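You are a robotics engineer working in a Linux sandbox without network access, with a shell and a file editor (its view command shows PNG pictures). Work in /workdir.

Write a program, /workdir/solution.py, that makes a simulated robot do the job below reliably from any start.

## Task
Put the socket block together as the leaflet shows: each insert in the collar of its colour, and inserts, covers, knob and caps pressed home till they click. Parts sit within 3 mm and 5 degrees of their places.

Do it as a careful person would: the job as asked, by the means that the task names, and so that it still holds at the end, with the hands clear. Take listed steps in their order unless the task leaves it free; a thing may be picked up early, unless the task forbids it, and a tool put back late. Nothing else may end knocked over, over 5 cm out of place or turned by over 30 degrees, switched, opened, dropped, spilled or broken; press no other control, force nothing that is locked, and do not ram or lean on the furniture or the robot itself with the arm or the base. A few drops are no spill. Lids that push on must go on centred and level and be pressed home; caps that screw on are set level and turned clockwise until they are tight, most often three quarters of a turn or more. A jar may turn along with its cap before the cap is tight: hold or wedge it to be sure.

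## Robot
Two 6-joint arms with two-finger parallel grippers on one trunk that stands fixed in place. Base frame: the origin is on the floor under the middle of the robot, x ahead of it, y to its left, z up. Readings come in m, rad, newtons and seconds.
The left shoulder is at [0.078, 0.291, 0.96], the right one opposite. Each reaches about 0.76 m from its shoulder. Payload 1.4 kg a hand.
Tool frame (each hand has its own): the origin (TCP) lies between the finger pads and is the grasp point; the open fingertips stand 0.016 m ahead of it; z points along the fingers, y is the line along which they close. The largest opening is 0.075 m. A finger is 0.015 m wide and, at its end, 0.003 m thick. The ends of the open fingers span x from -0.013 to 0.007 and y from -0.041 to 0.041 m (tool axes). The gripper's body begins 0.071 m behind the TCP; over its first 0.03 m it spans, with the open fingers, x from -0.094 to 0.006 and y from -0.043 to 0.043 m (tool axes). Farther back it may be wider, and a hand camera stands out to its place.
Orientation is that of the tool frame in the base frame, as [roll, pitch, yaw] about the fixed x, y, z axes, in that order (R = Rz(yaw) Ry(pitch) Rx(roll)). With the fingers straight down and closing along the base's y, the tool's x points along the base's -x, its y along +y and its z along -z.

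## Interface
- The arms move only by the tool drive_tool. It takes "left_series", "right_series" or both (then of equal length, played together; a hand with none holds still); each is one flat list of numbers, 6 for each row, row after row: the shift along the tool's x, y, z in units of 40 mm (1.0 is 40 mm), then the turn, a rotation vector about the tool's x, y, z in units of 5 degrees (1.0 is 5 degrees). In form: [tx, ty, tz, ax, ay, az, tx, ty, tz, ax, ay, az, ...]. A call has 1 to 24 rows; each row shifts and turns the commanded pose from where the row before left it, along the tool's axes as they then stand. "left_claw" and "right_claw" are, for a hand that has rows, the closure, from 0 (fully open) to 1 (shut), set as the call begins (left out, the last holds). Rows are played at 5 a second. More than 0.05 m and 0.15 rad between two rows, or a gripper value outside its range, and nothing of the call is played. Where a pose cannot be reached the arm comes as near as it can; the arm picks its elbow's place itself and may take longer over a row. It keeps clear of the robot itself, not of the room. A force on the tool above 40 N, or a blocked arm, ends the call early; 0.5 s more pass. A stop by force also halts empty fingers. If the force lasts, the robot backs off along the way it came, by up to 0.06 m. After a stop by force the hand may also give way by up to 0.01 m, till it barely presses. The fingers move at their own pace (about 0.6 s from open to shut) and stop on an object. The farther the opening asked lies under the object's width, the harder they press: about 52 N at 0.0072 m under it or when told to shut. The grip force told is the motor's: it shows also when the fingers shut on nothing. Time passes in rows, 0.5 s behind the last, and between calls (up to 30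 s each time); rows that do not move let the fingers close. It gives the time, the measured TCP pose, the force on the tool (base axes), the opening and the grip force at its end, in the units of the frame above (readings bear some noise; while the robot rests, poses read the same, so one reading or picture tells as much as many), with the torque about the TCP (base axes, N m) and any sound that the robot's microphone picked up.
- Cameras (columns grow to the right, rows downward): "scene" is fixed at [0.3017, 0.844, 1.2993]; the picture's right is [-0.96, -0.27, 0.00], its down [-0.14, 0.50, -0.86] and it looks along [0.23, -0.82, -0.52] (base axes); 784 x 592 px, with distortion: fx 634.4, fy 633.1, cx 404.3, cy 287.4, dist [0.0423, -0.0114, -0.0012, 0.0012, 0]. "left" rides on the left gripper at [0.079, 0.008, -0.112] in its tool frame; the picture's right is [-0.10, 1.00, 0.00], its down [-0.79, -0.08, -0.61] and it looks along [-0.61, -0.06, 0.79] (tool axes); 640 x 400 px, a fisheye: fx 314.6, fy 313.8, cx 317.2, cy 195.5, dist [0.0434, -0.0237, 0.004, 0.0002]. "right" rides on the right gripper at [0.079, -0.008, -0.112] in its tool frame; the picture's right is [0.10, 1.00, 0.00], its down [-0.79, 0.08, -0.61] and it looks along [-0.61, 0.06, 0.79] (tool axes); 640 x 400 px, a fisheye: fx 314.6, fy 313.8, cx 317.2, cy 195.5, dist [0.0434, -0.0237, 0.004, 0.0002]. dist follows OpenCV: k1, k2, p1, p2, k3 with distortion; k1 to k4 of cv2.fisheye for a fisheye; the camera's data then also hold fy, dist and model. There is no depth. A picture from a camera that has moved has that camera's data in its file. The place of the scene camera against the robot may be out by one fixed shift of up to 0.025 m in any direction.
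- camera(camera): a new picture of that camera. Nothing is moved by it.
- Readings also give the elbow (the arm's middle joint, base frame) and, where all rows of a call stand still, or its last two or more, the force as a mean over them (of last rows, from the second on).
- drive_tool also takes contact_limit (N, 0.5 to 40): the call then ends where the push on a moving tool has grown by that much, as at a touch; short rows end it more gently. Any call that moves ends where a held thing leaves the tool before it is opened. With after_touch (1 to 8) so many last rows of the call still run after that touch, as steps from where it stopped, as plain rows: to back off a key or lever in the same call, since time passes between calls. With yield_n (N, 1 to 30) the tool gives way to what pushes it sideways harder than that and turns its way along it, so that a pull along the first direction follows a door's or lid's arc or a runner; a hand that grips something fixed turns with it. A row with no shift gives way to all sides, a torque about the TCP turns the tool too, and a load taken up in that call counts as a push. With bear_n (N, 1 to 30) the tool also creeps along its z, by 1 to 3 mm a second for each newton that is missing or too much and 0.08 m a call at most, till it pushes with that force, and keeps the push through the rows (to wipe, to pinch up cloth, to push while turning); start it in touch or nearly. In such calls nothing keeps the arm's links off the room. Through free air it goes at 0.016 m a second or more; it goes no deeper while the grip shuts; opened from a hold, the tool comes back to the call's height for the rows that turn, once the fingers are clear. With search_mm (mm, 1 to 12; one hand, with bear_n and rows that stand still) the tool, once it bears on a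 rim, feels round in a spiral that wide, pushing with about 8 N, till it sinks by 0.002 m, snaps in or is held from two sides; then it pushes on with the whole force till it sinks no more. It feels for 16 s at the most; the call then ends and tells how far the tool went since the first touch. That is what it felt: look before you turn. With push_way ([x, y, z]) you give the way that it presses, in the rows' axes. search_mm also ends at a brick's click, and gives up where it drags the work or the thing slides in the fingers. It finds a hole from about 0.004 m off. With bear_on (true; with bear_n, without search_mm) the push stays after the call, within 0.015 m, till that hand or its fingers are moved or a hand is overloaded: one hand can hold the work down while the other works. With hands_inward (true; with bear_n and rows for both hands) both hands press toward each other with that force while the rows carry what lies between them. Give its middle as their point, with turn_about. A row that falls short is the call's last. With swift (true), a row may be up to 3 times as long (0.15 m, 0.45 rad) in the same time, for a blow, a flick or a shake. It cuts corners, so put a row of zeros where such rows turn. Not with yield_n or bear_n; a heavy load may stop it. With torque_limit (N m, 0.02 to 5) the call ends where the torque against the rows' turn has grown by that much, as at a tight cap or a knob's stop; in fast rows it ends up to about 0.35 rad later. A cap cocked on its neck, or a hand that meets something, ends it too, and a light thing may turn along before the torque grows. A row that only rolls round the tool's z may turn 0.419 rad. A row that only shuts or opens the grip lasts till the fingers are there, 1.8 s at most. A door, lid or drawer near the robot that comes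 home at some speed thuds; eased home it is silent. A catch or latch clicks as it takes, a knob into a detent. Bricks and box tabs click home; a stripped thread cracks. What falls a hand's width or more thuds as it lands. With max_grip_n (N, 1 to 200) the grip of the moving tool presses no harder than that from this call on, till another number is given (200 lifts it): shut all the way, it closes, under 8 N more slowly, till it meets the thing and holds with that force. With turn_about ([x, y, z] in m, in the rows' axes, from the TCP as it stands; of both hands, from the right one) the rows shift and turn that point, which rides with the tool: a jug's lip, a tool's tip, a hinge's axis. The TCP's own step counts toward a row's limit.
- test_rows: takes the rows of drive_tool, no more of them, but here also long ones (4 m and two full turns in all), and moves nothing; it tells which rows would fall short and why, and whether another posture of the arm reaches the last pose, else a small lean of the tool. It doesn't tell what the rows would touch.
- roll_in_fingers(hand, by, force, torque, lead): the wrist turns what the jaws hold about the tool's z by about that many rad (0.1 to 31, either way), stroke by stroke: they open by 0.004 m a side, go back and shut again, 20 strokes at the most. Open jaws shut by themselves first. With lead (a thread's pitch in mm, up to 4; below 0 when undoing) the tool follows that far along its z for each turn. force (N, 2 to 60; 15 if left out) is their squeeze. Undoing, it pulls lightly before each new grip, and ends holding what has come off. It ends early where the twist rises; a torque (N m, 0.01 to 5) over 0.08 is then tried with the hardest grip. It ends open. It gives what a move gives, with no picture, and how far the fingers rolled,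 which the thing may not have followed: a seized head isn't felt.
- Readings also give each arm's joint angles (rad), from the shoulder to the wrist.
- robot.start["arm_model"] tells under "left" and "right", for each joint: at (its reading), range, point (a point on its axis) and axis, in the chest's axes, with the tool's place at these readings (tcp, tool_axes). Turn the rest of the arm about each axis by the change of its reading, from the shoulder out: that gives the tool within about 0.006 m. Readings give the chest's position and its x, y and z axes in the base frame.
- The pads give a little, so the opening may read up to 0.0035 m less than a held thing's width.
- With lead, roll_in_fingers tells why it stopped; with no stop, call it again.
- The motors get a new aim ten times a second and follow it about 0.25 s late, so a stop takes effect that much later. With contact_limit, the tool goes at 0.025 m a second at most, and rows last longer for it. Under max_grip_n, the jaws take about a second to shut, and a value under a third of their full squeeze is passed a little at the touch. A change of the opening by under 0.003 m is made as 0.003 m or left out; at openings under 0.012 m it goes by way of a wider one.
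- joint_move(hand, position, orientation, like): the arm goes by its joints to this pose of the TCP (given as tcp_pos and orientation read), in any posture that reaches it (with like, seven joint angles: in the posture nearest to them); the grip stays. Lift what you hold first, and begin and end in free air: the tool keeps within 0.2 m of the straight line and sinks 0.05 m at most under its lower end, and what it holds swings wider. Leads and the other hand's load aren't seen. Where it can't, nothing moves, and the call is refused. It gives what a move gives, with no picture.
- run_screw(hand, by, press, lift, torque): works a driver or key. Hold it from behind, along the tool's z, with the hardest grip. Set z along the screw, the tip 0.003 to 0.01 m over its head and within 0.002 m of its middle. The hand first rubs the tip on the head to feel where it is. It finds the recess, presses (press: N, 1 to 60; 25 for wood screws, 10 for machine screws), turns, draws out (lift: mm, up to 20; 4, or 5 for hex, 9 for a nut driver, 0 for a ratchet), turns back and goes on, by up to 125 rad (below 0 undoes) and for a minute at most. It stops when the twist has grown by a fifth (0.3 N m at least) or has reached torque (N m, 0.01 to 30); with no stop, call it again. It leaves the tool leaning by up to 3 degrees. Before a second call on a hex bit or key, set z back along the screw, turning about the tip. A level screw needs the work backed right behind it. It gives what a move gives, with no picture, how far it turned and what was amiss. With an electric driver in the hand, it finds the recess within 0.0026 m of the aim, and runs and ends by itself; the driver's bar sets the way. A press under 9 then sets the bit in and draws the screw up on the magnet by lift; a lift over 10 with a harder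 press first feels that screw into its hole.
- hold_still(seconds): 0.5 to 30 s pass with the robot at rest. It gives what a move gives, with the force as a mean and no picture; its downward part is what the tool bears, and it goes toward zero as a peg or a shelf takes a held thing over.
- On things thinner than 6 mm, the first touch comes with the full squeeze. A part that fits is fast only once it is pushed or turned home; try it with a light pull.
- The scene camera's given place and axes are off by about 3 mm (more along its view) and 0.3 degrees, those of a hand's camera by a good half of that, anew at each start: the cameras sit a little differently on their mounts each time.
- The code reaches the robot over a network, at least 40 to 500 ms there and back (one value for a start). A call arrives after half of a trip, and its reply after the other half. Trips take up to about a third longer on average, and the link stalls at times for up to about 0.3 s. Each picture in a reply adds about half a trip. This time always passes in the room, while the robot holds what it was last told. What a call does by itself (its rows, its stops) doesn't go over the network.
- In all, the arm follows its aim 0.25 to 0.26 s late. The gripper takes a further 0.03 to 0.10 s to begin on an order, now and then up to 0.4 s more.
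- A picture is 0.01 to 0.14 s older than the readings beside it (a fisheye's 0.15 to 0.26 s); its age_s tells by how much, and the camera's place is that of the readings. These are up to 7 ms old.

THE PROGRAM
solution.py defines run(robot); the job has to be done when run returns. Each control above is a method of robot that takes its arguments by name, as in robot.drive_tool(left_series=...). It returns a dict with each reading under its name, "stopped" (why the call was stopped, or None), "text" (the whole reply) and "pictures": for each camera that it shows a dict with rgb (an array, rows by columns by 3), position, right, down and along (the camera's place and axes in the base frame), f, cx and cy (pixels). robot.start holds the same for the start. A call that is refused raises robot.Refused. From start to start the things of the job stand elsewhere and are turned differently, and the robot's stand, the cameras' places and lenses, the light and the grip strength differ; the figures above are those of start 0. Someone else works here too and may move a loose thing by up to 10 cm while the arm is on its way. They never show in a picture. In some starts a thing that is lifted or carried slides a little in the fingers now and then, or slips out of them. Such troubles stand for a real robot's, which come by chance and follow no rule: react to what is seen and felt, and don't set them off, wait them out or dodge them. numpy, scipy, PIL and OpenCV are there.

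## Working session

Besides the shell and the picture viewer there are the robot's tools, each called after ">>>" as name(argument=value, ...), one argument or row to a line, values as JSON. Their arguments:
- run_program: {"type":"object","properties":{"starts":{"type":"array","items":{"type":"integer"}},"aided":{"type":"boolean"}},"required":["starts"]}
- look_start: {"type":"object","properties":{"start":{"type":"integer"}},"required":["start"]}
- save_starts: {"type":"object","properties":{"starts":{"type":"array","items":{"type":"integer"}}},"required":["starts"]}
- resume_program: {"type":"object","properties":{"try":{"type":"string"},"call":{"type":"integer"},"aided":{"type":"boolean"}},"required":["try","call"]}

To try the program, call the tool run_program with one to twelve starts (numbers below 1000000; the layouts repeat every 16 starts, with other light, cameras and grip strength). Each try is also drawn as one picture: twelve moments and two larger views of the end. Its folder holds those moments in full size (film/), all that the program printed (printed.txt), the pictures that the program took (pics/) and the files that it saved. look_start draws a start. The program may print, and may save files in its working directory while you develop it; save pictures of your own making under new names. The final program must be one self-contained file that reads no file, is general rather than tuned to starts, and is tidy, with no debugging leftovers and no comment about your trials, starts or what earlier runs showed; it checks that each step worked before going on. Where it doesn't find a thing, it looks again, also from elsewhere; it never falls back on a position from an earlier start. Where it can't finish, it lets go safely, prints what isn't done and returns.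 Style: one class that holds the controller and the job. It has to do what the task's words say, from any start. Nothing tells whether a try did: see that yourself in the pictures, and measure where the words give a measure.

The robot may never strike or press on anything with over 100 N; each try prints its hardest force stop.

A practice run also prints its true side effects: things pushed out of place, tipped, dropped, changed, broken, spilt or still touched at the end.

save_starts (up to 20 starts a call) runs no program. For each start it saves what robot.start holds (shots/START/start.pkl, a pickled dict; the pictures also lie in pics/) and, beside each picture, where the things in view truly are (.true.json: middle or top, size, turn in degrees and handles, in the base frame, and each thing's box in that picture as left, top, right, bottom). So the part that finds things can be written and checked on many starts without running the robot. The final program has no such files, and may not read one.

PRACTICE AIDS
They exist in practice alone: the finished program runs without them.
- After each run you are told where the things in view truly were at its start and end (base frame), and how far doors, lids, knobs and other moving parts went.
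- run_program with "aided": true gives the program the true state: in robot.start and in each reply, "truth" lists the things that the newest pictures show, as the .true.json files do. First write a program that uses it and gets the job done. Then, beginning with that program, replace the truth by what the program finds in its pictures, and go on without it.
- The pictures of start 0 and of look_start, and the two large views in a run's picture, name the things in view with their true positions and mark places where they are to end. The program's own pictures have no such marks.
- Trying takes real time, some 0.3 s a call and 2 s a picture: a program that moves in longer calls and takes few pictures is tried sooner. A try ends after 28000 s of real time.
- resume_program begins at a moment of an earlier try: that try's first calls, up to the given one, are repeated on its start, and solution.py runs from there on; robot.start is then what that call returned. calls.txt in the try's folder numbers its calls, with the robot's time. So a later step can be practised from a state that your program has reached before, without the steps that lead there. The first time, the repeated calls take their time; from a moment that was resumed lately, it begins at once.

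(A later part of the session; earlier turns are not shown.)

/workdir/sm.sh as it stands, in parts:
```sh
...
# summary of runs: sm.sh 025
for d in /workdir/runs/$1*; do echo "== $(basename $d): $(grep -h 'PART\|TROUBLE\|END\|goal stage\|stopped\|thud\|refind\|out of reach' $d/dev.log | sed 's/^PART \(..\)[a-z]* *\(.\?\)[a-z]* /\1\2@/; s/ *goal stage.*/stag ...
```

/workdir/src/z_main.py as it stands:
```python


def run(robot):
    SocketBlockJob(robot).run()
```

View /workdir/runs/025_start14/film.png

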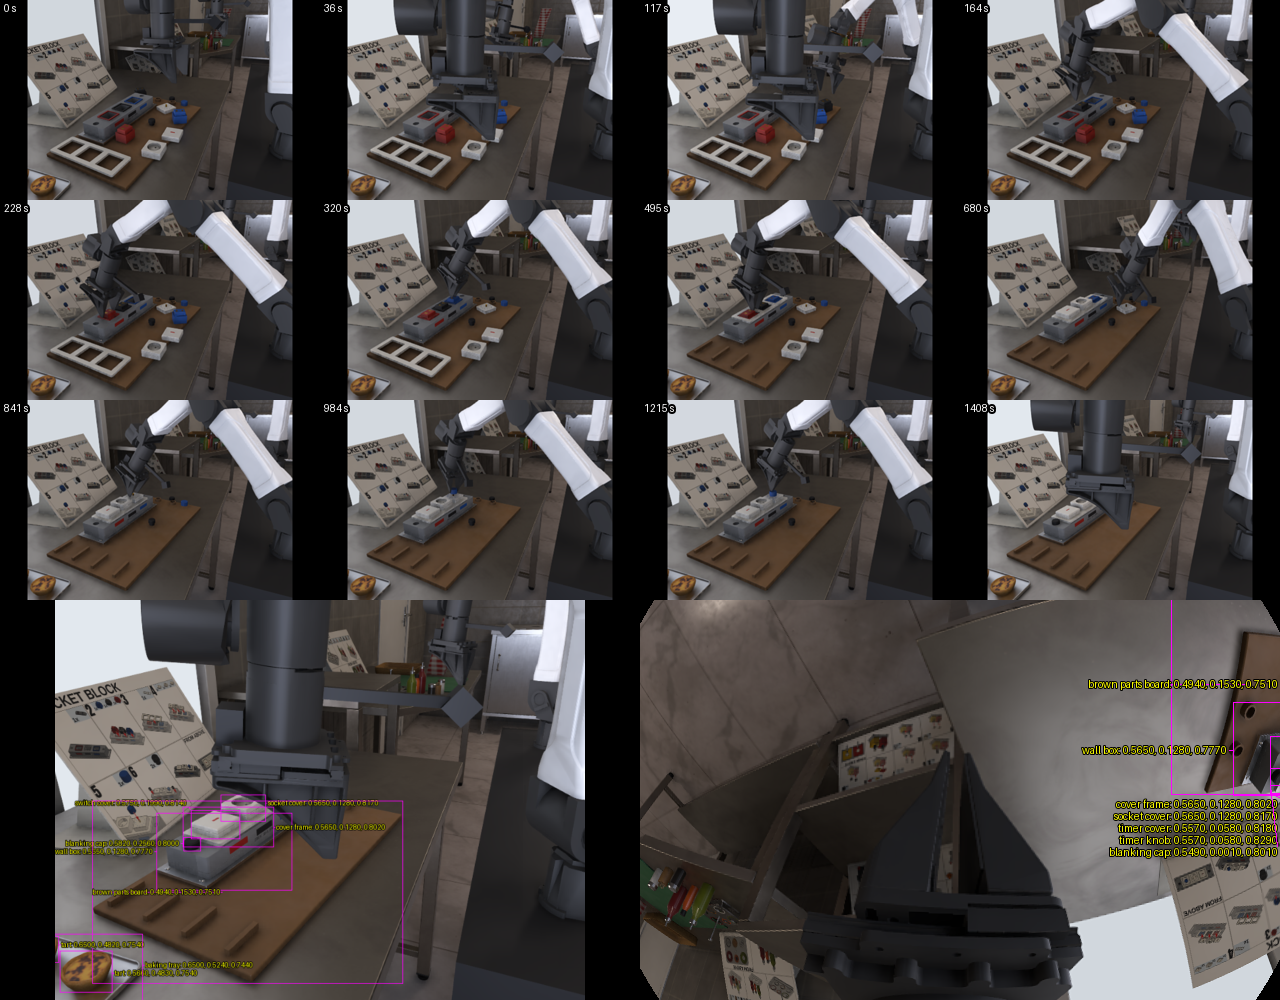

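```bash
cd /workdir && cat > pl.sh <<'EOF'
#!/bin/bash
# pl.sh rundir-prefix from-pattern nlines [drop]
d=$(ls -d /workdir/runs/$1* | tail -1)
grep -v "   cp${4:+\\|$4}" $d/dev.log | grep -A$3 -m1 "$2" | cut -c1-130 | sed 's/\[ */[/g; s/\([^ ]\)  */\1 /g; s/^ *//' | awk '/^pic/{printf " #%s",$2; next}{printf "\n%s",$0}'; echo
EOF
chmod +x pl.sh; ./pl.sh 025_start14 "PART frame" 75 'land\|truth'; ./pl.sh 025_start8 "PART knob" 75 'land\|truth'
```

```text
PART frame 151 #153
inspect 0.77 [2.1 -0.6 1.4] tilt 0
plan frame 0.01 0.07 0.36
arm left width 0.018000000000000002 lean 25 fitting True
see part 0.91 [-0.6 -0.9 0.7] 0.2 #155
see part 0.86 [-0.3 -0.1 -0.3] 0.2 #157
closed 16.8 18.000000000000004
see held 0.83 [-0.6 -0.3 -0.8] [0.0 0.0 0.0] #163
goal seat 0.33 [567.1 127.3 803.5]
see held 0.84 [0.1 0.2 -0.1] [-0.2 -0.0 -0.1] #165
see box 0.81 [-0.3 0.0 -1.2] [-0.0 -0.1 -0.2] #165
see held 0.87 [-0.1 -0.1 0.1] [-0.0 -0.0 -0.0] #167
see box 0.84 [0.1 0.2 0.2] [0.1 0.1 0.1] #167
at [1.9 3.5 -2.0] [1.9 4.4 3.3] [-4.1 2.0 -0.4] [-5.9 1.7 -0.3]
at [2.1 4.4 -2.9] [2.0 5.3 2.0] [-3.7 1.9 -0.4] [-2.5 0.4 1.4]
at [-1.6 1.0 -4.3] [-1.7 1.7 0.6] [-4.1 1.8 -0.3] [7.4 -3.1 3.5]
at [-2.3 1.3 -4.1] [-2.3 1.7 -0.2] [-3.4 1.4 -0.1] [3.4 -2.8 4.7]
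at [-2.7 0.5 -3.8] [-2.8 0.9 -1.9] [-0.2 1.1 -0.2] [3.7 -2.3 5.2]
at [-1.6 0.1 -2.1] [-1.7 0.6 -0.8] [0.4 0.9 -0.3] [-1.1 0.0 3.0]
see box 0.83 [0.6 2.1 -0.2] [-0.1 0.0 0.3] #174
see held 0.87 [-0.5 -0.0 -0.8] [0.7 -0.3 -0.7] #174
seat off [0.7 0.4 4.4] [0.7 0.0 -0.4]
see held 0.86 [-0.0 0.0 0.2] [0.0 0.0 0.1] #177
see box 0.83 [-0.6 -2.2 0.3] [0.1 -0.1 -0.3] #177
at [-1.8 2.6 -1.5] [-1.6 3.7 3.6] [-4.0 -2.0 0.6] [-2.4 1.1 -0.4]
at [-2.9 3.7 -2.3] [-2.7 5.1 2.4] [-4.0 -1.8 0.7] [-2.9 0.3 1.7]
at [-0.2 2.2 -2.8] [-0.2 2.7 2.0] [-3.8 -1.8 0.2] [0.5 1.5 3.3]
at [-0.0 2.3 -1.2] [-0.2 1.7 0.9] [-3.7 -0.2 -0.4] [1.5 1.5 3.3]
at [-0.0 2.5 -1.2] [-0.2 1.8 -0.9] [-0.1 -0.2 -0.4] [3.6 0.9 4.8]
at [-1.1 3.0 -0.1] [-1.3 2.5 -0.1] [0.4 -0.1 -0.3] [0.9 0.2 3.1]
see box 0.84 [0.2 0.2 -0.3] [-0.1 0.0 -0.1] #184
see held 0.89 [0.0 -0.1 -0.0] [-0.1 -0.1 -0.0] #184
seat off [-1.0 2.3 4.2] [0.5 0.0 -0.2]
see held 0.87 [0.0 0.1 0.1] [0.0 0.0 0.0] #187
see box 0.83 [0.1 -0.2 0.5] [-0.0 -0.1 0.1] #187
at [2.6 4.9 -1.7] [2.4 6.1 3.4] [-3.9 2.0 -0.6] [-2.9 1.7 -0.1]
at [1.8 5.5 -2.5] [1.6 6.6 2.4] [-3.6 1.9 -0.6] [4.3 0.4 3.3]
at [-1.4 2.3 -3.4] [-1.5 3.2 2.0] [-4.0 2.1 -0.4] [7.2 -3.2 2.3]
at [-1.5 1.0 -3.2] [-1.6 1.6 0.3] [-4.2 1.0 -0.3] [3.1 -2.1 6.2]
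at [-2.1 -0.2 -2.9] [-2.4 0.8 -1.4] [-0.4 0.7 -0.6] [2.7 -1.6 4.5]
at [-0.9 0.1 -1.4] [-1.1 0.9 -0.6] [0.2 0.5 -0.5] [0.7 -0.8 2.4]
see box 0.84 [0.4 2.1 -0.4] [0.0 0.2 0.2] #194
see held 0.89 [-0.1 -0.1 -0.5] [0.4 -0.3 -0.2] #194
seat off [1.1 0.6 4.3] [0.6 0.0 -0.7]
TROUBLE it would not go in 195
goal stage 1.43 [533.6 358.0 763.3]
see held 0.85 [-0.0 -0.1 0.2] [0.1 0.1 0.1] #197 #204
inspect 0.75 [0.5 0.9 -1.6] tilt 0
plan frame 0.03 0.09 0.38
arm left width 0.018000000000000002 lean 25 fitting True
see part 0.9 [-0.4 -1.1 -0.3] 0.3 #206
see part 0.88 [0.3 0.0 0.2] 0.2 #208
closed 16.8 18.000000000000004
see held 0.81 [0.9 -0.2 1.2] [-0.2 0.0 -0.1]

PART knob 320 #322
inspect 0.88 [-0.5 4.9 -0.8] tilt 3
plan knob 0.05 0.16 0.31
arm right width 0.027 lean 32 fitting True
see part 0.88 [0.3 1.1 -0.5] 1.3 #324
see part 0.85 [-0.4 -0.9 0.5] 1.0 #326
closed 26.7 27.0
see held 0.82 [-0.8 -0.0 -1.3] [0.0 -0.5 -0.0] #330
goal seat 0.17 [578.2 -100.6 827.4]
see held 0.8 [0.2 0.0 -0.3] [0.0 0.2 -0.0] #332
see box 0.77 [1.2 -1.8 -1.0] [-0.1 0.1 -0.2] #332
see held 0.81 [-0.3 -0.0 0.4] [0.0 -0.2 -0.0] #334
see box 0.77 [-1.1 2.4 0.6] [-0.1 -0.3 0.2] #334
at [-0.4 0.6 0.7] [-0.4 0.6 0.6] [0.4 0.2 -0.1] [-1.1 -0.8 1.3]
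at [-0.4 0.3 0.7] [-0.4 0.3 0.7] [0.4 0.2 0.1] [1.3 0.2 2.9]
at [-0.8 -0.0 0.2] [-0.8 -0.0 0.1] [0.3 0.2 0.1] [1.0 -0.4 2.6]
at [-0.7 -0.2 -0.1] [-0.7 -0.2 -0.1] [0.2 0.2 0.1] [-0.5 -0.5 3.9]
at [-0.8 -0.2 -0.0] [-0.8 -0.2 -0.1] [0.2 0.2 0.2] [0.7 1.6 4.2]
at [-1.2 0.1 0.4] [-1.2 0.1 0.4] [0.2 0.3 0.2] [0.3 0.3 3.8]
see box 0.75 [0.0 -1.5 -0.9] [0.1 0.1 0.0] #341
see held 0.83 [-0.0 -0.0 0.0] [0.0 -0.1 -0.0] #341
seat off [-2.8 -0.0 11.3] [0.4 0.2 0.2]
see held 0.81 [-0.1 0.0 0.1] [0.0 0.1 -0.0] #344
see box 0.77 [0.1 1.5 1.5] [-0.0 -0.1 0.1] #344
at [-1.4 0.7 0.4] [-1.4 0.7 0.4] [0.5 0.2 0.1] [-0.6 -0.5 0.4]
at [-1.4 0.4 0.3] [-1.4 0.4 0.3] [0.5 0.2 0.2] [2.6 1.4 2.8]
at [-1.2 0.1 -0.2] [-1.2 0.1 -0.2] [0.4 0.2 0.2] [-0.5 0.3 2.9]
at [-1.4 -0.0 -0.2] [-1.4 -0.0 -0.2] [0.4 0.2 0.2] [1.2 0.6 2.9]
at [-1.7 -0.2 -0.3] [-1.7 -0.2 -0.3] [0.3 0.2 0.3] [-0.1 0.6 4.4]
at [-1.9 0.0 -0.0] [-1.9 0.0 -0.0] [0.4 0.2 0.2] [1.7 0.2 3.1]
see box 0.75 [0.2 -1.6 -1.7] [-0.1 0.1 -0.1] #351
see held 0.82 [0.1 -0.0 -0.2] [0.0 -0.0 -0.0] #351
seat off [-3.3 -0.1 11.5] [0.5 0.2 0.4]
see held 0.81 [-0.0 -0.0 0.0] [-0.0 0.0 0.0] #354
see box 0.76 [-0.6 1.2 1.2] [0.1 0.1 0.2] #354
at [-1.4 -0.5 0.5] [-1.4 -0.5 0.5] [-0.0 0.1 0.0] [-1.4 -1.1 0.8]
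at [-1.7 -0.8 0.1] [-1.7 -0.8 0.1] [-0.0 0.1 -0.0] [-4.6 -1.6 0.9]
at [-1.7 -1.0 0.1] [-1.7 -1.0 0.1] [-0.2 -0.0 0.0] [-3.6 -1.1 1.8]
at [-1.3 -0.7 0.3] [-1.3 -0.7 0.3] [-0.1 0.0 0.0] [3.5 1.6 5.2]
at [-1.6 -1.0 -0.0] [-1.6 -1.0 -0.0] [-0.1 0.0 0.0] [0.6 0.8 4.3]
at [-1.9 -0.8 0.3] [-1.9 -0.8 0.3] [-0.1 0.2 0.0] [-0.1 -0.7 2.2]
see box 0.75 [0.8 -1.2 -1.2] [0.0 0.0 -0.2] #361
see held 0.81 [-0.0 -0.0 0.0] [0.0 -0.0 -0.0] #361
seat off [-3.2 -1.2 11.4] [-0.1 0.1 0.3]
TROUBLE it would not go in 362
goal stage 1.68 [404.0 -97.6 752.0]
see held 0.78 [0.2 0.0 -0.2] [0.0 0.4 -0.0] #364 #371
inspect 0.87 [2.5 -0.9 -2.5] tilt 3
plan knob 0.07 0.17 0.32
arm right width 0.027 lean 32 fitting True
see part 0.89 [0.8 2.3 -0.7] 0.3 #373
see part 0.82 [-0.4 -2.1 0.8] 1.6 #375
closed 26.7 27.0
see held 0.84 [0.8 0.0 0.1] [0.0 -0.7 -0.0]
```

```bash
cd /workdir && ./pl.sh 025_start7 "PART cap" 52 'land\|truth'; for s in 14 6 7 8; do echo; grep -h "PART\|seat off" runs/025_start$s/dev.log | sed 's/seat off//; s/\[ */[/g; s/\([^ ]\)  */\1 /g; s/^ *//; s/\] \[.*/]/' | tr '\n' ' ' | sed 's/PART/\n/g' | cut -c1-330; done
```

```text
PART cap 339 #341
inspect 0.71 [-0.7 6.5 -2.0] tilt 0
plan cap 0.03 0.08 0.27
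arm left width 0.0235 lean 25 fitting True
see part 0.8 [2.2 -4.9 0.6] 1.6 #344
see part 0.78 [0.5 0.4 0.4] 0.8 #346
closed 20.0 23.5
wide held 0.57 0.57
see held 0.57 [-0.9 -0.0 3.4] [-0.0 -0.6 0.0] #351
goal seat 0.11 [537.4 173.7 795.5]
see held 0.65 [-0.4 -0.1 0.9] [-0.0 1.7 0.0] #353
see box 0.68 [1.1 -6.1 -1.0] [-0.3 -0.3 -0.1] #353
see held 0.64 [0.1 -0.1 -0.1] [-0.0 -0.4 0.0] #355
see box 0.7 [0.7 1.0 -0.3] [0.2 0.1 0.1] #355
at [-0.2 -0.6 -2.4] [-0.2 -0.5 -1.0] [-9.0 0.1 0.0] [-5.7 0.5 -0.4]
at [0.5 -0.4 -3.5] [0.5 -0.3 -2.3] [-8.7 0.1 -0.1] [3.8 -0.8 4.1]
at [-0.4 3.2 -3.2] [-0.4 3.3 -1.9] [-8.5 0.1 -0.1] [-6.6 1.0 1.3]
at [-0.2 3.2 -3.4] [-0.2 3.3 -2.1] [-8.4 0.1 0.0] [1.6 -2.3 5.4]
at [1.4 3.9 -2.6] [1.4 3.9 -2.7] [0.4 -0.5 -0.1] [2.4 0.2 5.0]
at [1.6 3.7 -2.6] [1.6 3.7 -2.7] [0.7 -0.7 -0.1] [1.7 -0.6 4.1]
see box 0.69 [-0.9 -1.2 -0.4] [0.1 -0.2 -0.1] #362
see held 0.62 [-1.9 -0.1 2.5] [-0.0 -1.2 0.0] #362
seat off [2.8 6.0 6.1] [1.2 -1.8 -0.0]
see held 0.65 [0.9 -0.1 -1.0] [-0.0 1.2 0.0] #365
see box 0.69 [0.4 1.3 0.4] [-0.1 0.3 -0.0] #365
at [-0.4 -1.4 -2.0] [-0.3 -1.3 -0.7] [-8.9 0.0 0.1] [-5.0 0.0 0.1]
at [-0.4 -1.4 -4.2] [-0.4 -1.3 -2.8] [-9.0 0.4 0.1] [1.6 -1.6 2.7]
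at [-0.8 15.8 -3.5] [-0.8 15.9 -2.7] [-5.6 0.4 -0.1] [-6.5 0.5 1.7]
at [-0.9 15.6 -3.4] [-0.9 15.7 -2.5] [-5.8 0.5 -0.3] [-0.6 -0.1 1.0]
at [0.6 16.2 -2.5] [0.6 16.2 -3.0] [2.8 -0.3 -0.2] [3.5 -1.4 2.9]
at [0.8 13.8 -2.7] [0.8 13.8 -3.2] [2.8 -0.5 -0.1] [3.6 -0.5 3.2]
see box 0.73 [-1.0 -2.1 -0.1] [-0.1 0.0 -0.2] #372
see held 0.61 [1.5 -0.1 -2.4] [-0.0 -0.2 0.0] #372
seat off [-3.4 12.9 8.5] [2.9 -0.5 0.1]
see held 0.66 [-1.3 -0.0 2.2] [-0.0 0.2 0.0] #375
see box 0.7 [1.2 2.0 -0.0] [0.1 -0.2 0.2] #375
at [-0.1 -1.1 -2.0] [-0.1 -1.0 -0.7] [-8.9 -0.1 0.3] [-4.0 1.0 -1.2]


 socket insert 28 [0.5 -0.0 15.0] [-0.0 -2.5 2.9] 
 switch insert 81 [0.2 -0.0 13.5] [0.9 -0.1 1.3] 
 timer insert 116 [0.4 -0.1 15.0] [-0.0 0.1 1.3] 
 frame 151 [0.7 0.4 4.4] [-1.0 2.3 4.2] [1.1 0.6 4.3] [0.2 -0.7 3.7] [0.3 -0.5 0.6] [0.1 0.1 0.0] 
 socket cover 240 [2.8 0.9 8.2] [0.2 0.3 1.4] [-0.2 0.9 0.9] 
 switch cover 286 [-0.9 0.6 1.1] [-0.2 1.4 0.3] 
 timer cover 323 [3.3 -0.2 8.0] [-2.5 -0.4 7.7] [3.5 -0.4 8.1] [0.1 0.7 0.8] [0.2 0.8 0.5] 
 knob 409 [3.6 -0.2 11.1] [3.1 -0.5 11.0] [3.6 0.7 10.9] [2.2 -1.9 11.5] [3.9 1.2 10.7] [1.1 0.1 10.9] [3.6 -0.6 11.0] [2.1 -1.8 11.0] [2.8 -2.1 10.9] [-0.7 -1.1 2.6] [0.1 -1.2 2.3] 
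 cap 593 [7.0 0.0 10.5] [1.3 -0.7 1.9] [-0.2 1.3 0.1] 
 cap 637 [-0.8 -0.7 1.6] [0.1 0.8 0.6] 


 socket insert 28 [0.3 1.2 13.9] [0.3 0.9 0.7] 
 switch insert 64 [-0.2 -0.1 13.6] [0.8 -2.8 2.9] 
 timer insert 100 [0.4 0.7 13.6] [0.4 1.0 0.8] 
 frame 136 [-0.6 -0.2 1.8] [-0.3 -0.1 -0.1] 
 socket cover 164 [0.2 0.2 1.5] [0.7 0.2 1.5] 
 switch cover 199 [0.5 -0.2 1.1] [-0.6 1.5 0.1] 
 timer cover 234 [-0.3 1.2 0.7] [-0.4 1.7 -0.3] 
 knob 270 [0.2 -0.2 1.6] [0.0 -0.4 1.5] 
 cap 304 [-0.3 0.1 5.1] [-0.1 1.9 -0.8] 
 cap 337 [-0.1 0.2 1.3] [0.1 1.0 0.2] 


 socket insert 28 [0.3 0.7 14.5] [0.8 0.1 1.3] 
 switch insert 64 [-0.3 -0.6 14.5] [0.2 0.2 1.2] 
 timer insert 100 [0.2 0.1 15.1] [0.7 1.5 0.6] 
 frame 136 [-0.1 -1.8 3.9] [-0.3 -0.4 2.5] [-0.2 0.0 -0.0] 
 socket cover 174 [0.1 -0.2 1.0] [0.1 0.4 1.1] 
 switch cover 211 [-0.6 -0.3 1.3] [-0.3 1.6 -0.2] 
 timer cover 247 [2.3 -1.9 8.0] [-1.2 0.2 8.0] [-0.1 0.4 1.3] [-0.1 1.9 -0.1] 
 knob 305 [1.5 -1.5 2.8] [0.3 -0.6 1.8] 
 cap 339 [2.8 6.0 6.1] [-3.4 12.9 8.5] [-2.9 7.9 8.5] [4.2 4.2 5.6] [4.0 4.0 5.7] [2.6 5.7 6.4] [3.9 4.1 5.5] [3.2 6.1 6.2] [0.8 5.1 7.0] [1.1 5.4 6.4] [0.6 5.0 7.0] [4.3 6.1 5.7] [-2.8 9.1 10.2] [0.7 -1.1 2.6] [0.5 1.0 0.0] 
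 cap 589 [0.4 0.1 1.3] [0.0 2.3 -0.8] 


 socket insert 28 [0.3 0.2 13.1] [0.7 -0.5 1.4] 
 switch insert 63 [0.5 0.5 15.8] [0.2 0.6 1.1] 
 timer insert 99 [0.5 0.4 15.3] [1.2 -1.4 2.0] 
 frame 135 [-0.5 1.3 3.9] [0.1 -0.4 2.6] [-0.6 1.0 4.2] [-0.8 -0.5 2.3] [-0.7 0.0 0.2] 
 socket cover 212 [-0.1 -1.0 2.0] [0.4 0.3 1.4] 
 switch cover 248 [-0.6 1.3 0.7] [-0.1 2.1 0.2] 
 timer cover 284 [-0.2 2.0 0.6] [-0.0 1.3 0.1] 
 knob 320 [-2.8 -0.0 11.3] [-3.3 -0.1 11.5] [-3.2 -1.2 11.4] [-1.3 0.2 11.2] [-2.7 0.1 11.1] [-2.8 -0.7 11.0] [-3.3 -0.3 11.6] [-2.8 -1.0 11.2] [-2.6 -1.0 11.3] [-3.2 1.2 11.1] [-3.4 1.1 11.1] [1.6 -1.7 4.7] [0.2 -1.3 2.2] 
 cap 525 [0.3 0.4 1.2] [-0.3 1.4 0.2] 
 cap 558 [0.8 -3.1 10.1] [0.6 -0.7 6.3] [0.5 0.4 0.7] 
```

```bash
cd /workdir; ls; wc -l src/*; cat build.sh; cat src/p0_head.py src/p60_job.py
```

```text
__pycache__
build.sh
core.py
dev.log
devlib.py
dims.py
ed.py
fake.py
lg.sh
off.py
old_core.py
par.sh
pics
pl.sh
runs
shots
sm.sh
solution.py
src
start0
sv.py
t1.py
t10.py
t11.py
t12.py
t13.py
t14.py
t15.py
t16.py
t17.py
t18.py
t19.py
t2.py
t20.py
t21.py
t22.py
t23.py
t24.py
t25.py
t26.py
t27.py
t28.py
t29.py
t3.py
t30.py
t31.py
t32.py
t33.py
t34.py
t35.py
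t4.py
t5.py
t6.py
t7.py
t8.py
t9.py
tools_truth.py
v
vs.py
vv.py
     63 src/dev_base.py
      0 src/old
     68 src/p0_head.py
    113 src/p1_shape.py
     73 src/p1b_parts.py
    184 src/p2_view.py
    160 src/p3_find.py
    158 src/p4_arm.py
    109 src/p5_plan.py
    165 src/p60_job.py
    253 src/p65_see.py
    296 src/p70_work.py
      4 src/z_main.py
   1646 total
#!/bin/bash
# build.sh dev [checkpoint.pkl nparts] | build.sh final
cd /workdir
if [ "$1" = final ]; then cat src/p[0-9]*.py src/z_main.py | grep -v '#D$' > solution.py
else cat src/p[0-9]*.py src/dev_base.py > solution.py; [ -n "$2" ] && echo "RESUME='$(realpath $2)'; RESUME_PARTS=${3:-10}" >> solution.py; fi
python3 -m py_compile solution.py
"""Puts the socket block together: inserts, frame, covers, knob and caps, in the leaflet's order."""
import itertools
from types import SimpleNamespace as Record

import cv2
import numpy as np
from scipy.optimize import least_squares
from scipy.sparse import csr_matrix
from scipy.spatial import ConvexHull
from scipy.spatial.transform import Rotation

MM = 0.001
DEG = np.pi / 180
EX, EY, EZ = np.eye(3)
HANDS = ("left", "right")


# ---------------------------------------------------------------- poses (4 x 4 matrices)

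def unit(v):
    return v / (np.linalg.norm(v, axis=-1, keepdims=True) + 1e-12)


def rot(vector):
    return cv2.Rodrigues(np.asarray(vector, float))[0]


def rotvec(matrix):
    return Rotation.from_matrix(matrix[:3, :3]).as_rotvec()


def pose(place=(0, 0, 0), turn=np.eye(3)):
    out = np.eye(4)
    out[:3, :3], out[:3, 3] = turn, place
    return out


def spin(axis, degrees):
    return pose(turn=rot(axis * degrees * DEG))


def inv(p):
    return pose(-p[:3, :3].T @ p[:3, 3], p[:3, :3].T)


def inv_each(poses):
    return np.linalg.inv(poses)


def carry(p, points):
    """The points, given in the frame of pose p (or of a stack of poses), in the outer frame."""
    return points @ np.swapaxes(p[..., :3, :3], -1, -2) + p[..., None, :3, 3]


def moved(p, shift):
    return pose(p[:3, 3] + shift, p[:3, :3])


def gap(a, b):
    """Distance and angle between two poses."""
    cosine = (np.sum(a[:3, :3] * b[:3, :3]) - 1) / 2
    return np.linalg.norm(a[:3, 3] - b[:3, 3]), np.arccos(np.clip(cosine, -1, 1))


def swing(a, b):
    """The smallest rotation that takes direction a to direction b."""
    axis = np.cross(a, b)
    return rot(unit(axis) * np.arctan2(np.linalg.norm(axis), a @ b))


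# ---------------------------------------------------------------- the controller and the job

# Places of the left tool to look over the work from (x, y, z, heading, lean); the right one's are mirrored.
SURVEY = [(0.28, 0.06, 0.97, -15, 15), (0.36, 0.03, 0.97, -30, 15), (0.44, 0.24, 0.93, -45, 15),
          (0.48, 0.42, 0.93, -75, 15), (0.36, 0.36, 0.93, -90, -15), (0.32, 0.30, 0.97, 5, 15)]


class SocketBlockJob:
    """Finds the parts with the hand cameras and fits them one by one, steering by sight against the box."""

    def __init__(self, robot):
        self.robot = robot
        self.arms = []
        for name, side in zip(HANDS, (1, -1)):
            points = np.array(robot.start["arm_model"][name]["point"]) + robot.start["chest position"]
            root = pose(np.r_[points[0, :2], points[1, 2]])
            self.arms.append(Record(name=name, side=side, told_root=root, root=root, offset=np.zeros(6), sag=np.zeros(6),
                                    part=None))
        self.clicks = self.surveys = 0
        self.note(robot.start)
        for arm in self.arms:
            arm.sent, arm.parked, arm.adrift = arm.read.copy(), False, True
            arm.mount = camera_mount(robot.start["pictures"][arm.name], arm.read_tool)[0]
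        self.box, self.board = make_thing("box", box_pieces(), 3), make_thing("board", board_pieces(), 12)
        self.parts = make_parts()

    # ------------------------------------------------------------ moving

    def note(self, reply):
        """Takes over the readings of a reply."""
        self.reply = reply
        self.clicks += any("snap" in line for line in reply["text"].splitlines() if line.startswith("heard"))
        for arm in self.arms:
            turn = Rotation.from_euler("xyz", reply[arm.name + "_orientation"]).as_matrix()
            arm.read_tool = pose(reply[arm.name + "_tcp_pos"], turn)
            arm.read = solve_joints(arm.told_root, arm.read_tool)[0]
            arm.q = arm.read + arm.offset
            arm.tool = chain(arm.root, arm.q)[0]
            arm.opening = reply[arm.name + "_grip_width"]
            arm.force = np.array(reply[arm.name + "_contact_force"])

    def play(self, arm, path, opening=None, pace=1.0, rest=0, free=True, **options):
        """Commands the joints along a path. Tells whether it was played to its end."""
        joints = [arm.sent]
        for q in path:
            start, goal = joints[-1], q - arm.offset
            for count in itertools.count(max(1, int(np.abs(goal - start).max() / (0.14 * pace)))):
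                steps = np.linspace(start, goal, count + 1)
                tools = chain(arm.root, steps)[0]
                if (np.array([gap(a, b) for a, b in zip(tools, tools[1:])]) < pace * np.array([0.045, 0.14])).all():
                    break
            joints += list(steps[1:])
        joints += joints[-1:] * rest
        tools = chain(arm.root, np.array(joints))[0]
        rows = [np.r_[step[:3, 3] / 0.04, rotvec(step) / (5 * DEG)] for step in map(np.matmul, map(inv, tools), tools[1:])]
        if opening is not None:
            options[arm.name + "_claw"] = float(np.clip(1 - opening / FULL_OPENING, 0, 1))
        for first in range(0, len(rows), 24):
            series = {arm.name + "_series": np.ravel(rows[first:first + 24]).tolist()}
            self.note(self.robot.drive_tool(**series, **options))
            arm.sent = joints[min(first + 24, len(rows))]
            halted = self.reply["stopped"] or arm.name + " hand out of reach" in self.reply["text"]
            if halted:
                arm.sent, arm.adrift = arm.read.copy(), True
            if arm.part and arm.opening < 4 * MM:
                part, arm.part = arm.part, None
                part.pose = resting(part.shape, pose(turn=(arm.tool @ arm.hold)[:3, :3]), self.under(arm.tool[:3, 3], True))
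                raise RuntimeError("it slipped out of the fingers")
            if halted:
                return False
        if free:
            arm.sent = arm.read + np.clip(arm.sent - arm.read, -2.5 * DEG, 2.5 * DEG)
        return True

    def retake(self, arm):
        """After a stop the robot's command is not known exactly: sets it outright, in free air."""
        if arm.adrift:
            goal = solve_joints(arm.told_root, moved(arm.read_tool, 0.01 * EZ))[0]
            tool = chain(arm.told_root, goal)[0]
            try:
                self.note(self.robot.joint_move(hand=arm.name, position=tool[:3, 3].tolist(),
                                                orientation=Rotation.from_matrix(tool[:3, :3]).as_euler("xyz").tolist()))
                arm.sent, arm.adrift = goal, False
            except self.robot.Refused:
                log('retake refused')  #D
                pass

    def outline(self, arm, opening=None):
        """Points on the hand and on what it holds, in the tool's frame."""
        hand = hand_points(max(arm.opening, opening or 0))
        return np.vstack([hand, carry(arm.hold, arm.part.shape.points)]) if arm.part else hand

    def route(self, arm, goal, opening=None):
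        """Joint waypoints to the goal: up clear of the parts, across, and down."""
        points = self.outline(arm, opening)
        crates = own_body(arm.side) + ([] if self.box.pose is None else [crate(self.box.pose, (0, 0, 0.05), (0.16, 0.055, 0.05))])
        ends = chain(arm.root, np.array([arm.q, goal]))[0]
        if gap(*ends)[0] < 0.025 and gap(*ends)[1] < 12 * DEG:
            return [goal]
        home = solve_joints(arm.root, pose((0.38, 0.24 * arm.side, 0.95), hand_turn(0, 10)))[0]
        best = None
        for extra, via in itertools.product((0, 0.02, 0.04, 0.07, 0.11), ([], [home])):
            lifts = np.maximum(TRAVEL_FLOOR + 0.003 + extra - carry(ends, points)[..., 2].min(-1), 0)
            up, down = (solve_joints(arm.root, np.array([moved(end, EZ * lift * k) for k in (0.5, 1)]))[0]
                        for end, lift in zip(ends, lifts))
            cross = [up[1]] + via + [down[1]]
            steps = np.vstack([np.linspace(a, b, 14) for a, b in zip(cross, cross[1:])])
            room = clearance(carry(chain(arm.root, steps)[0], points), crates, TRAVEL_FLOOR).min()
            cost = extra + 0.09 * len(via) - 20 * min(room, 0)
            if best is None or cost < best[0]:
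                best = cost, (list(up) if lifts[0] else []) + via + (list(down[::-1]) if lifts[1] else []) + [goal]
        return best[1]

    def go(self, arm, tool, opening=None):
        for _ in range(3):
            self.retake(arm)
            if self.play(arm, self.route(arm, solve_joints(arm.root, tool)[0], opening), opening, rest=1):
                return
        raise RuntimeError(f"the {arm.name} arm is held up")

    def park(self, arm):
        if not arm.parked:
            self.go(arm, pose((0.27, 0.45 * arm.side, 0.97), hand_turn(25 * arm.side, 5)))
            arm.parked = True

    def travel(self, arm, tool, opening=None):
        """Takes the tool to a pose in free air, with the other arm out of the way."""
        for other in self.arms:
            if other is not arm:
                self.park(other)
        arm.parked = False
        self.go(arm, tool, opening)

    def land(self, arm, tool, up=EZ, free=True):
        """Comes down to a pose with every joint under way, so that the friction of each can be allowed for."""
        goal = solve_joints(arm.root, tool)[0]
        turns = np.array(list(itertools.product((-3, -1.5, 0, 1.5, 3), repeat=3)))
        starts = np.array([moved(tool, 0.014 * up) @ pose(PAD, rot(turn * DEG)) @ pose(-PAD) for turn in turns])
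        runs = solve_joints(arm.root, starts)[0] - goal
        run = runs[np.argmax(np.minimum(np.abs(runs) / (2 * DRAG), 1)[:, :5].sum(1) - 0.05 * np.abs(turns).sum(1))]
        drag = np.sign(run) * DRAG
        path = [run + drag] * 2 + [share * run - drag for share in (1, 0.7, 0.4, 0.15, 0)]
        self.play(arm, goal + arm.sag + np.array(path), free=False)
        if free:
            arm.sag = np.clip(arm.sag + goal - arm.q - 0.65 * np.clip(goal - arm.q, -2 * DRAG, 2 * DRAG), -4 * DRAG, 4 * DRAG)
        return ((tool - arm.tool) @ np.r_[PAD, 1])[:3]

    def bearing(self, arm, tool, force, point):
        """The joint commands that make the soft arm, held at this pose, push with a force through a point."""
        q = solve_joints(arm.root, tool)[0]
        return q + arm.sag + jacobian(arm.root, q, point)[:3].T @ force / STIFFNESS

    def ease(self, arm, goal, rows, **options):
        """Takes the joint commands evenly to a goal, whatever the hand is up against."""
        return self.play(arm, np.linspace(arm.sent + arm.offset, goal, rows + 1)[1:], free=False, **options)

    def rise(self, arm, shift):
        """Takes the push off the hand and draws it straight away."""
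        tools = np.array([moved(arm.tool, share * shift) for share in (0, 0.2, 0.45, 0.7, 1)])
        path = solve_joints(arm.root, tools)[0]
        lead = np.clip(3 * (path[-1] - path[0]) / 4, -DRAG, DRAG)
        self.play(arm, path + arm.sag + lead, rest=1)
        self.retake(arm)wc: src/old: Is a directory
```

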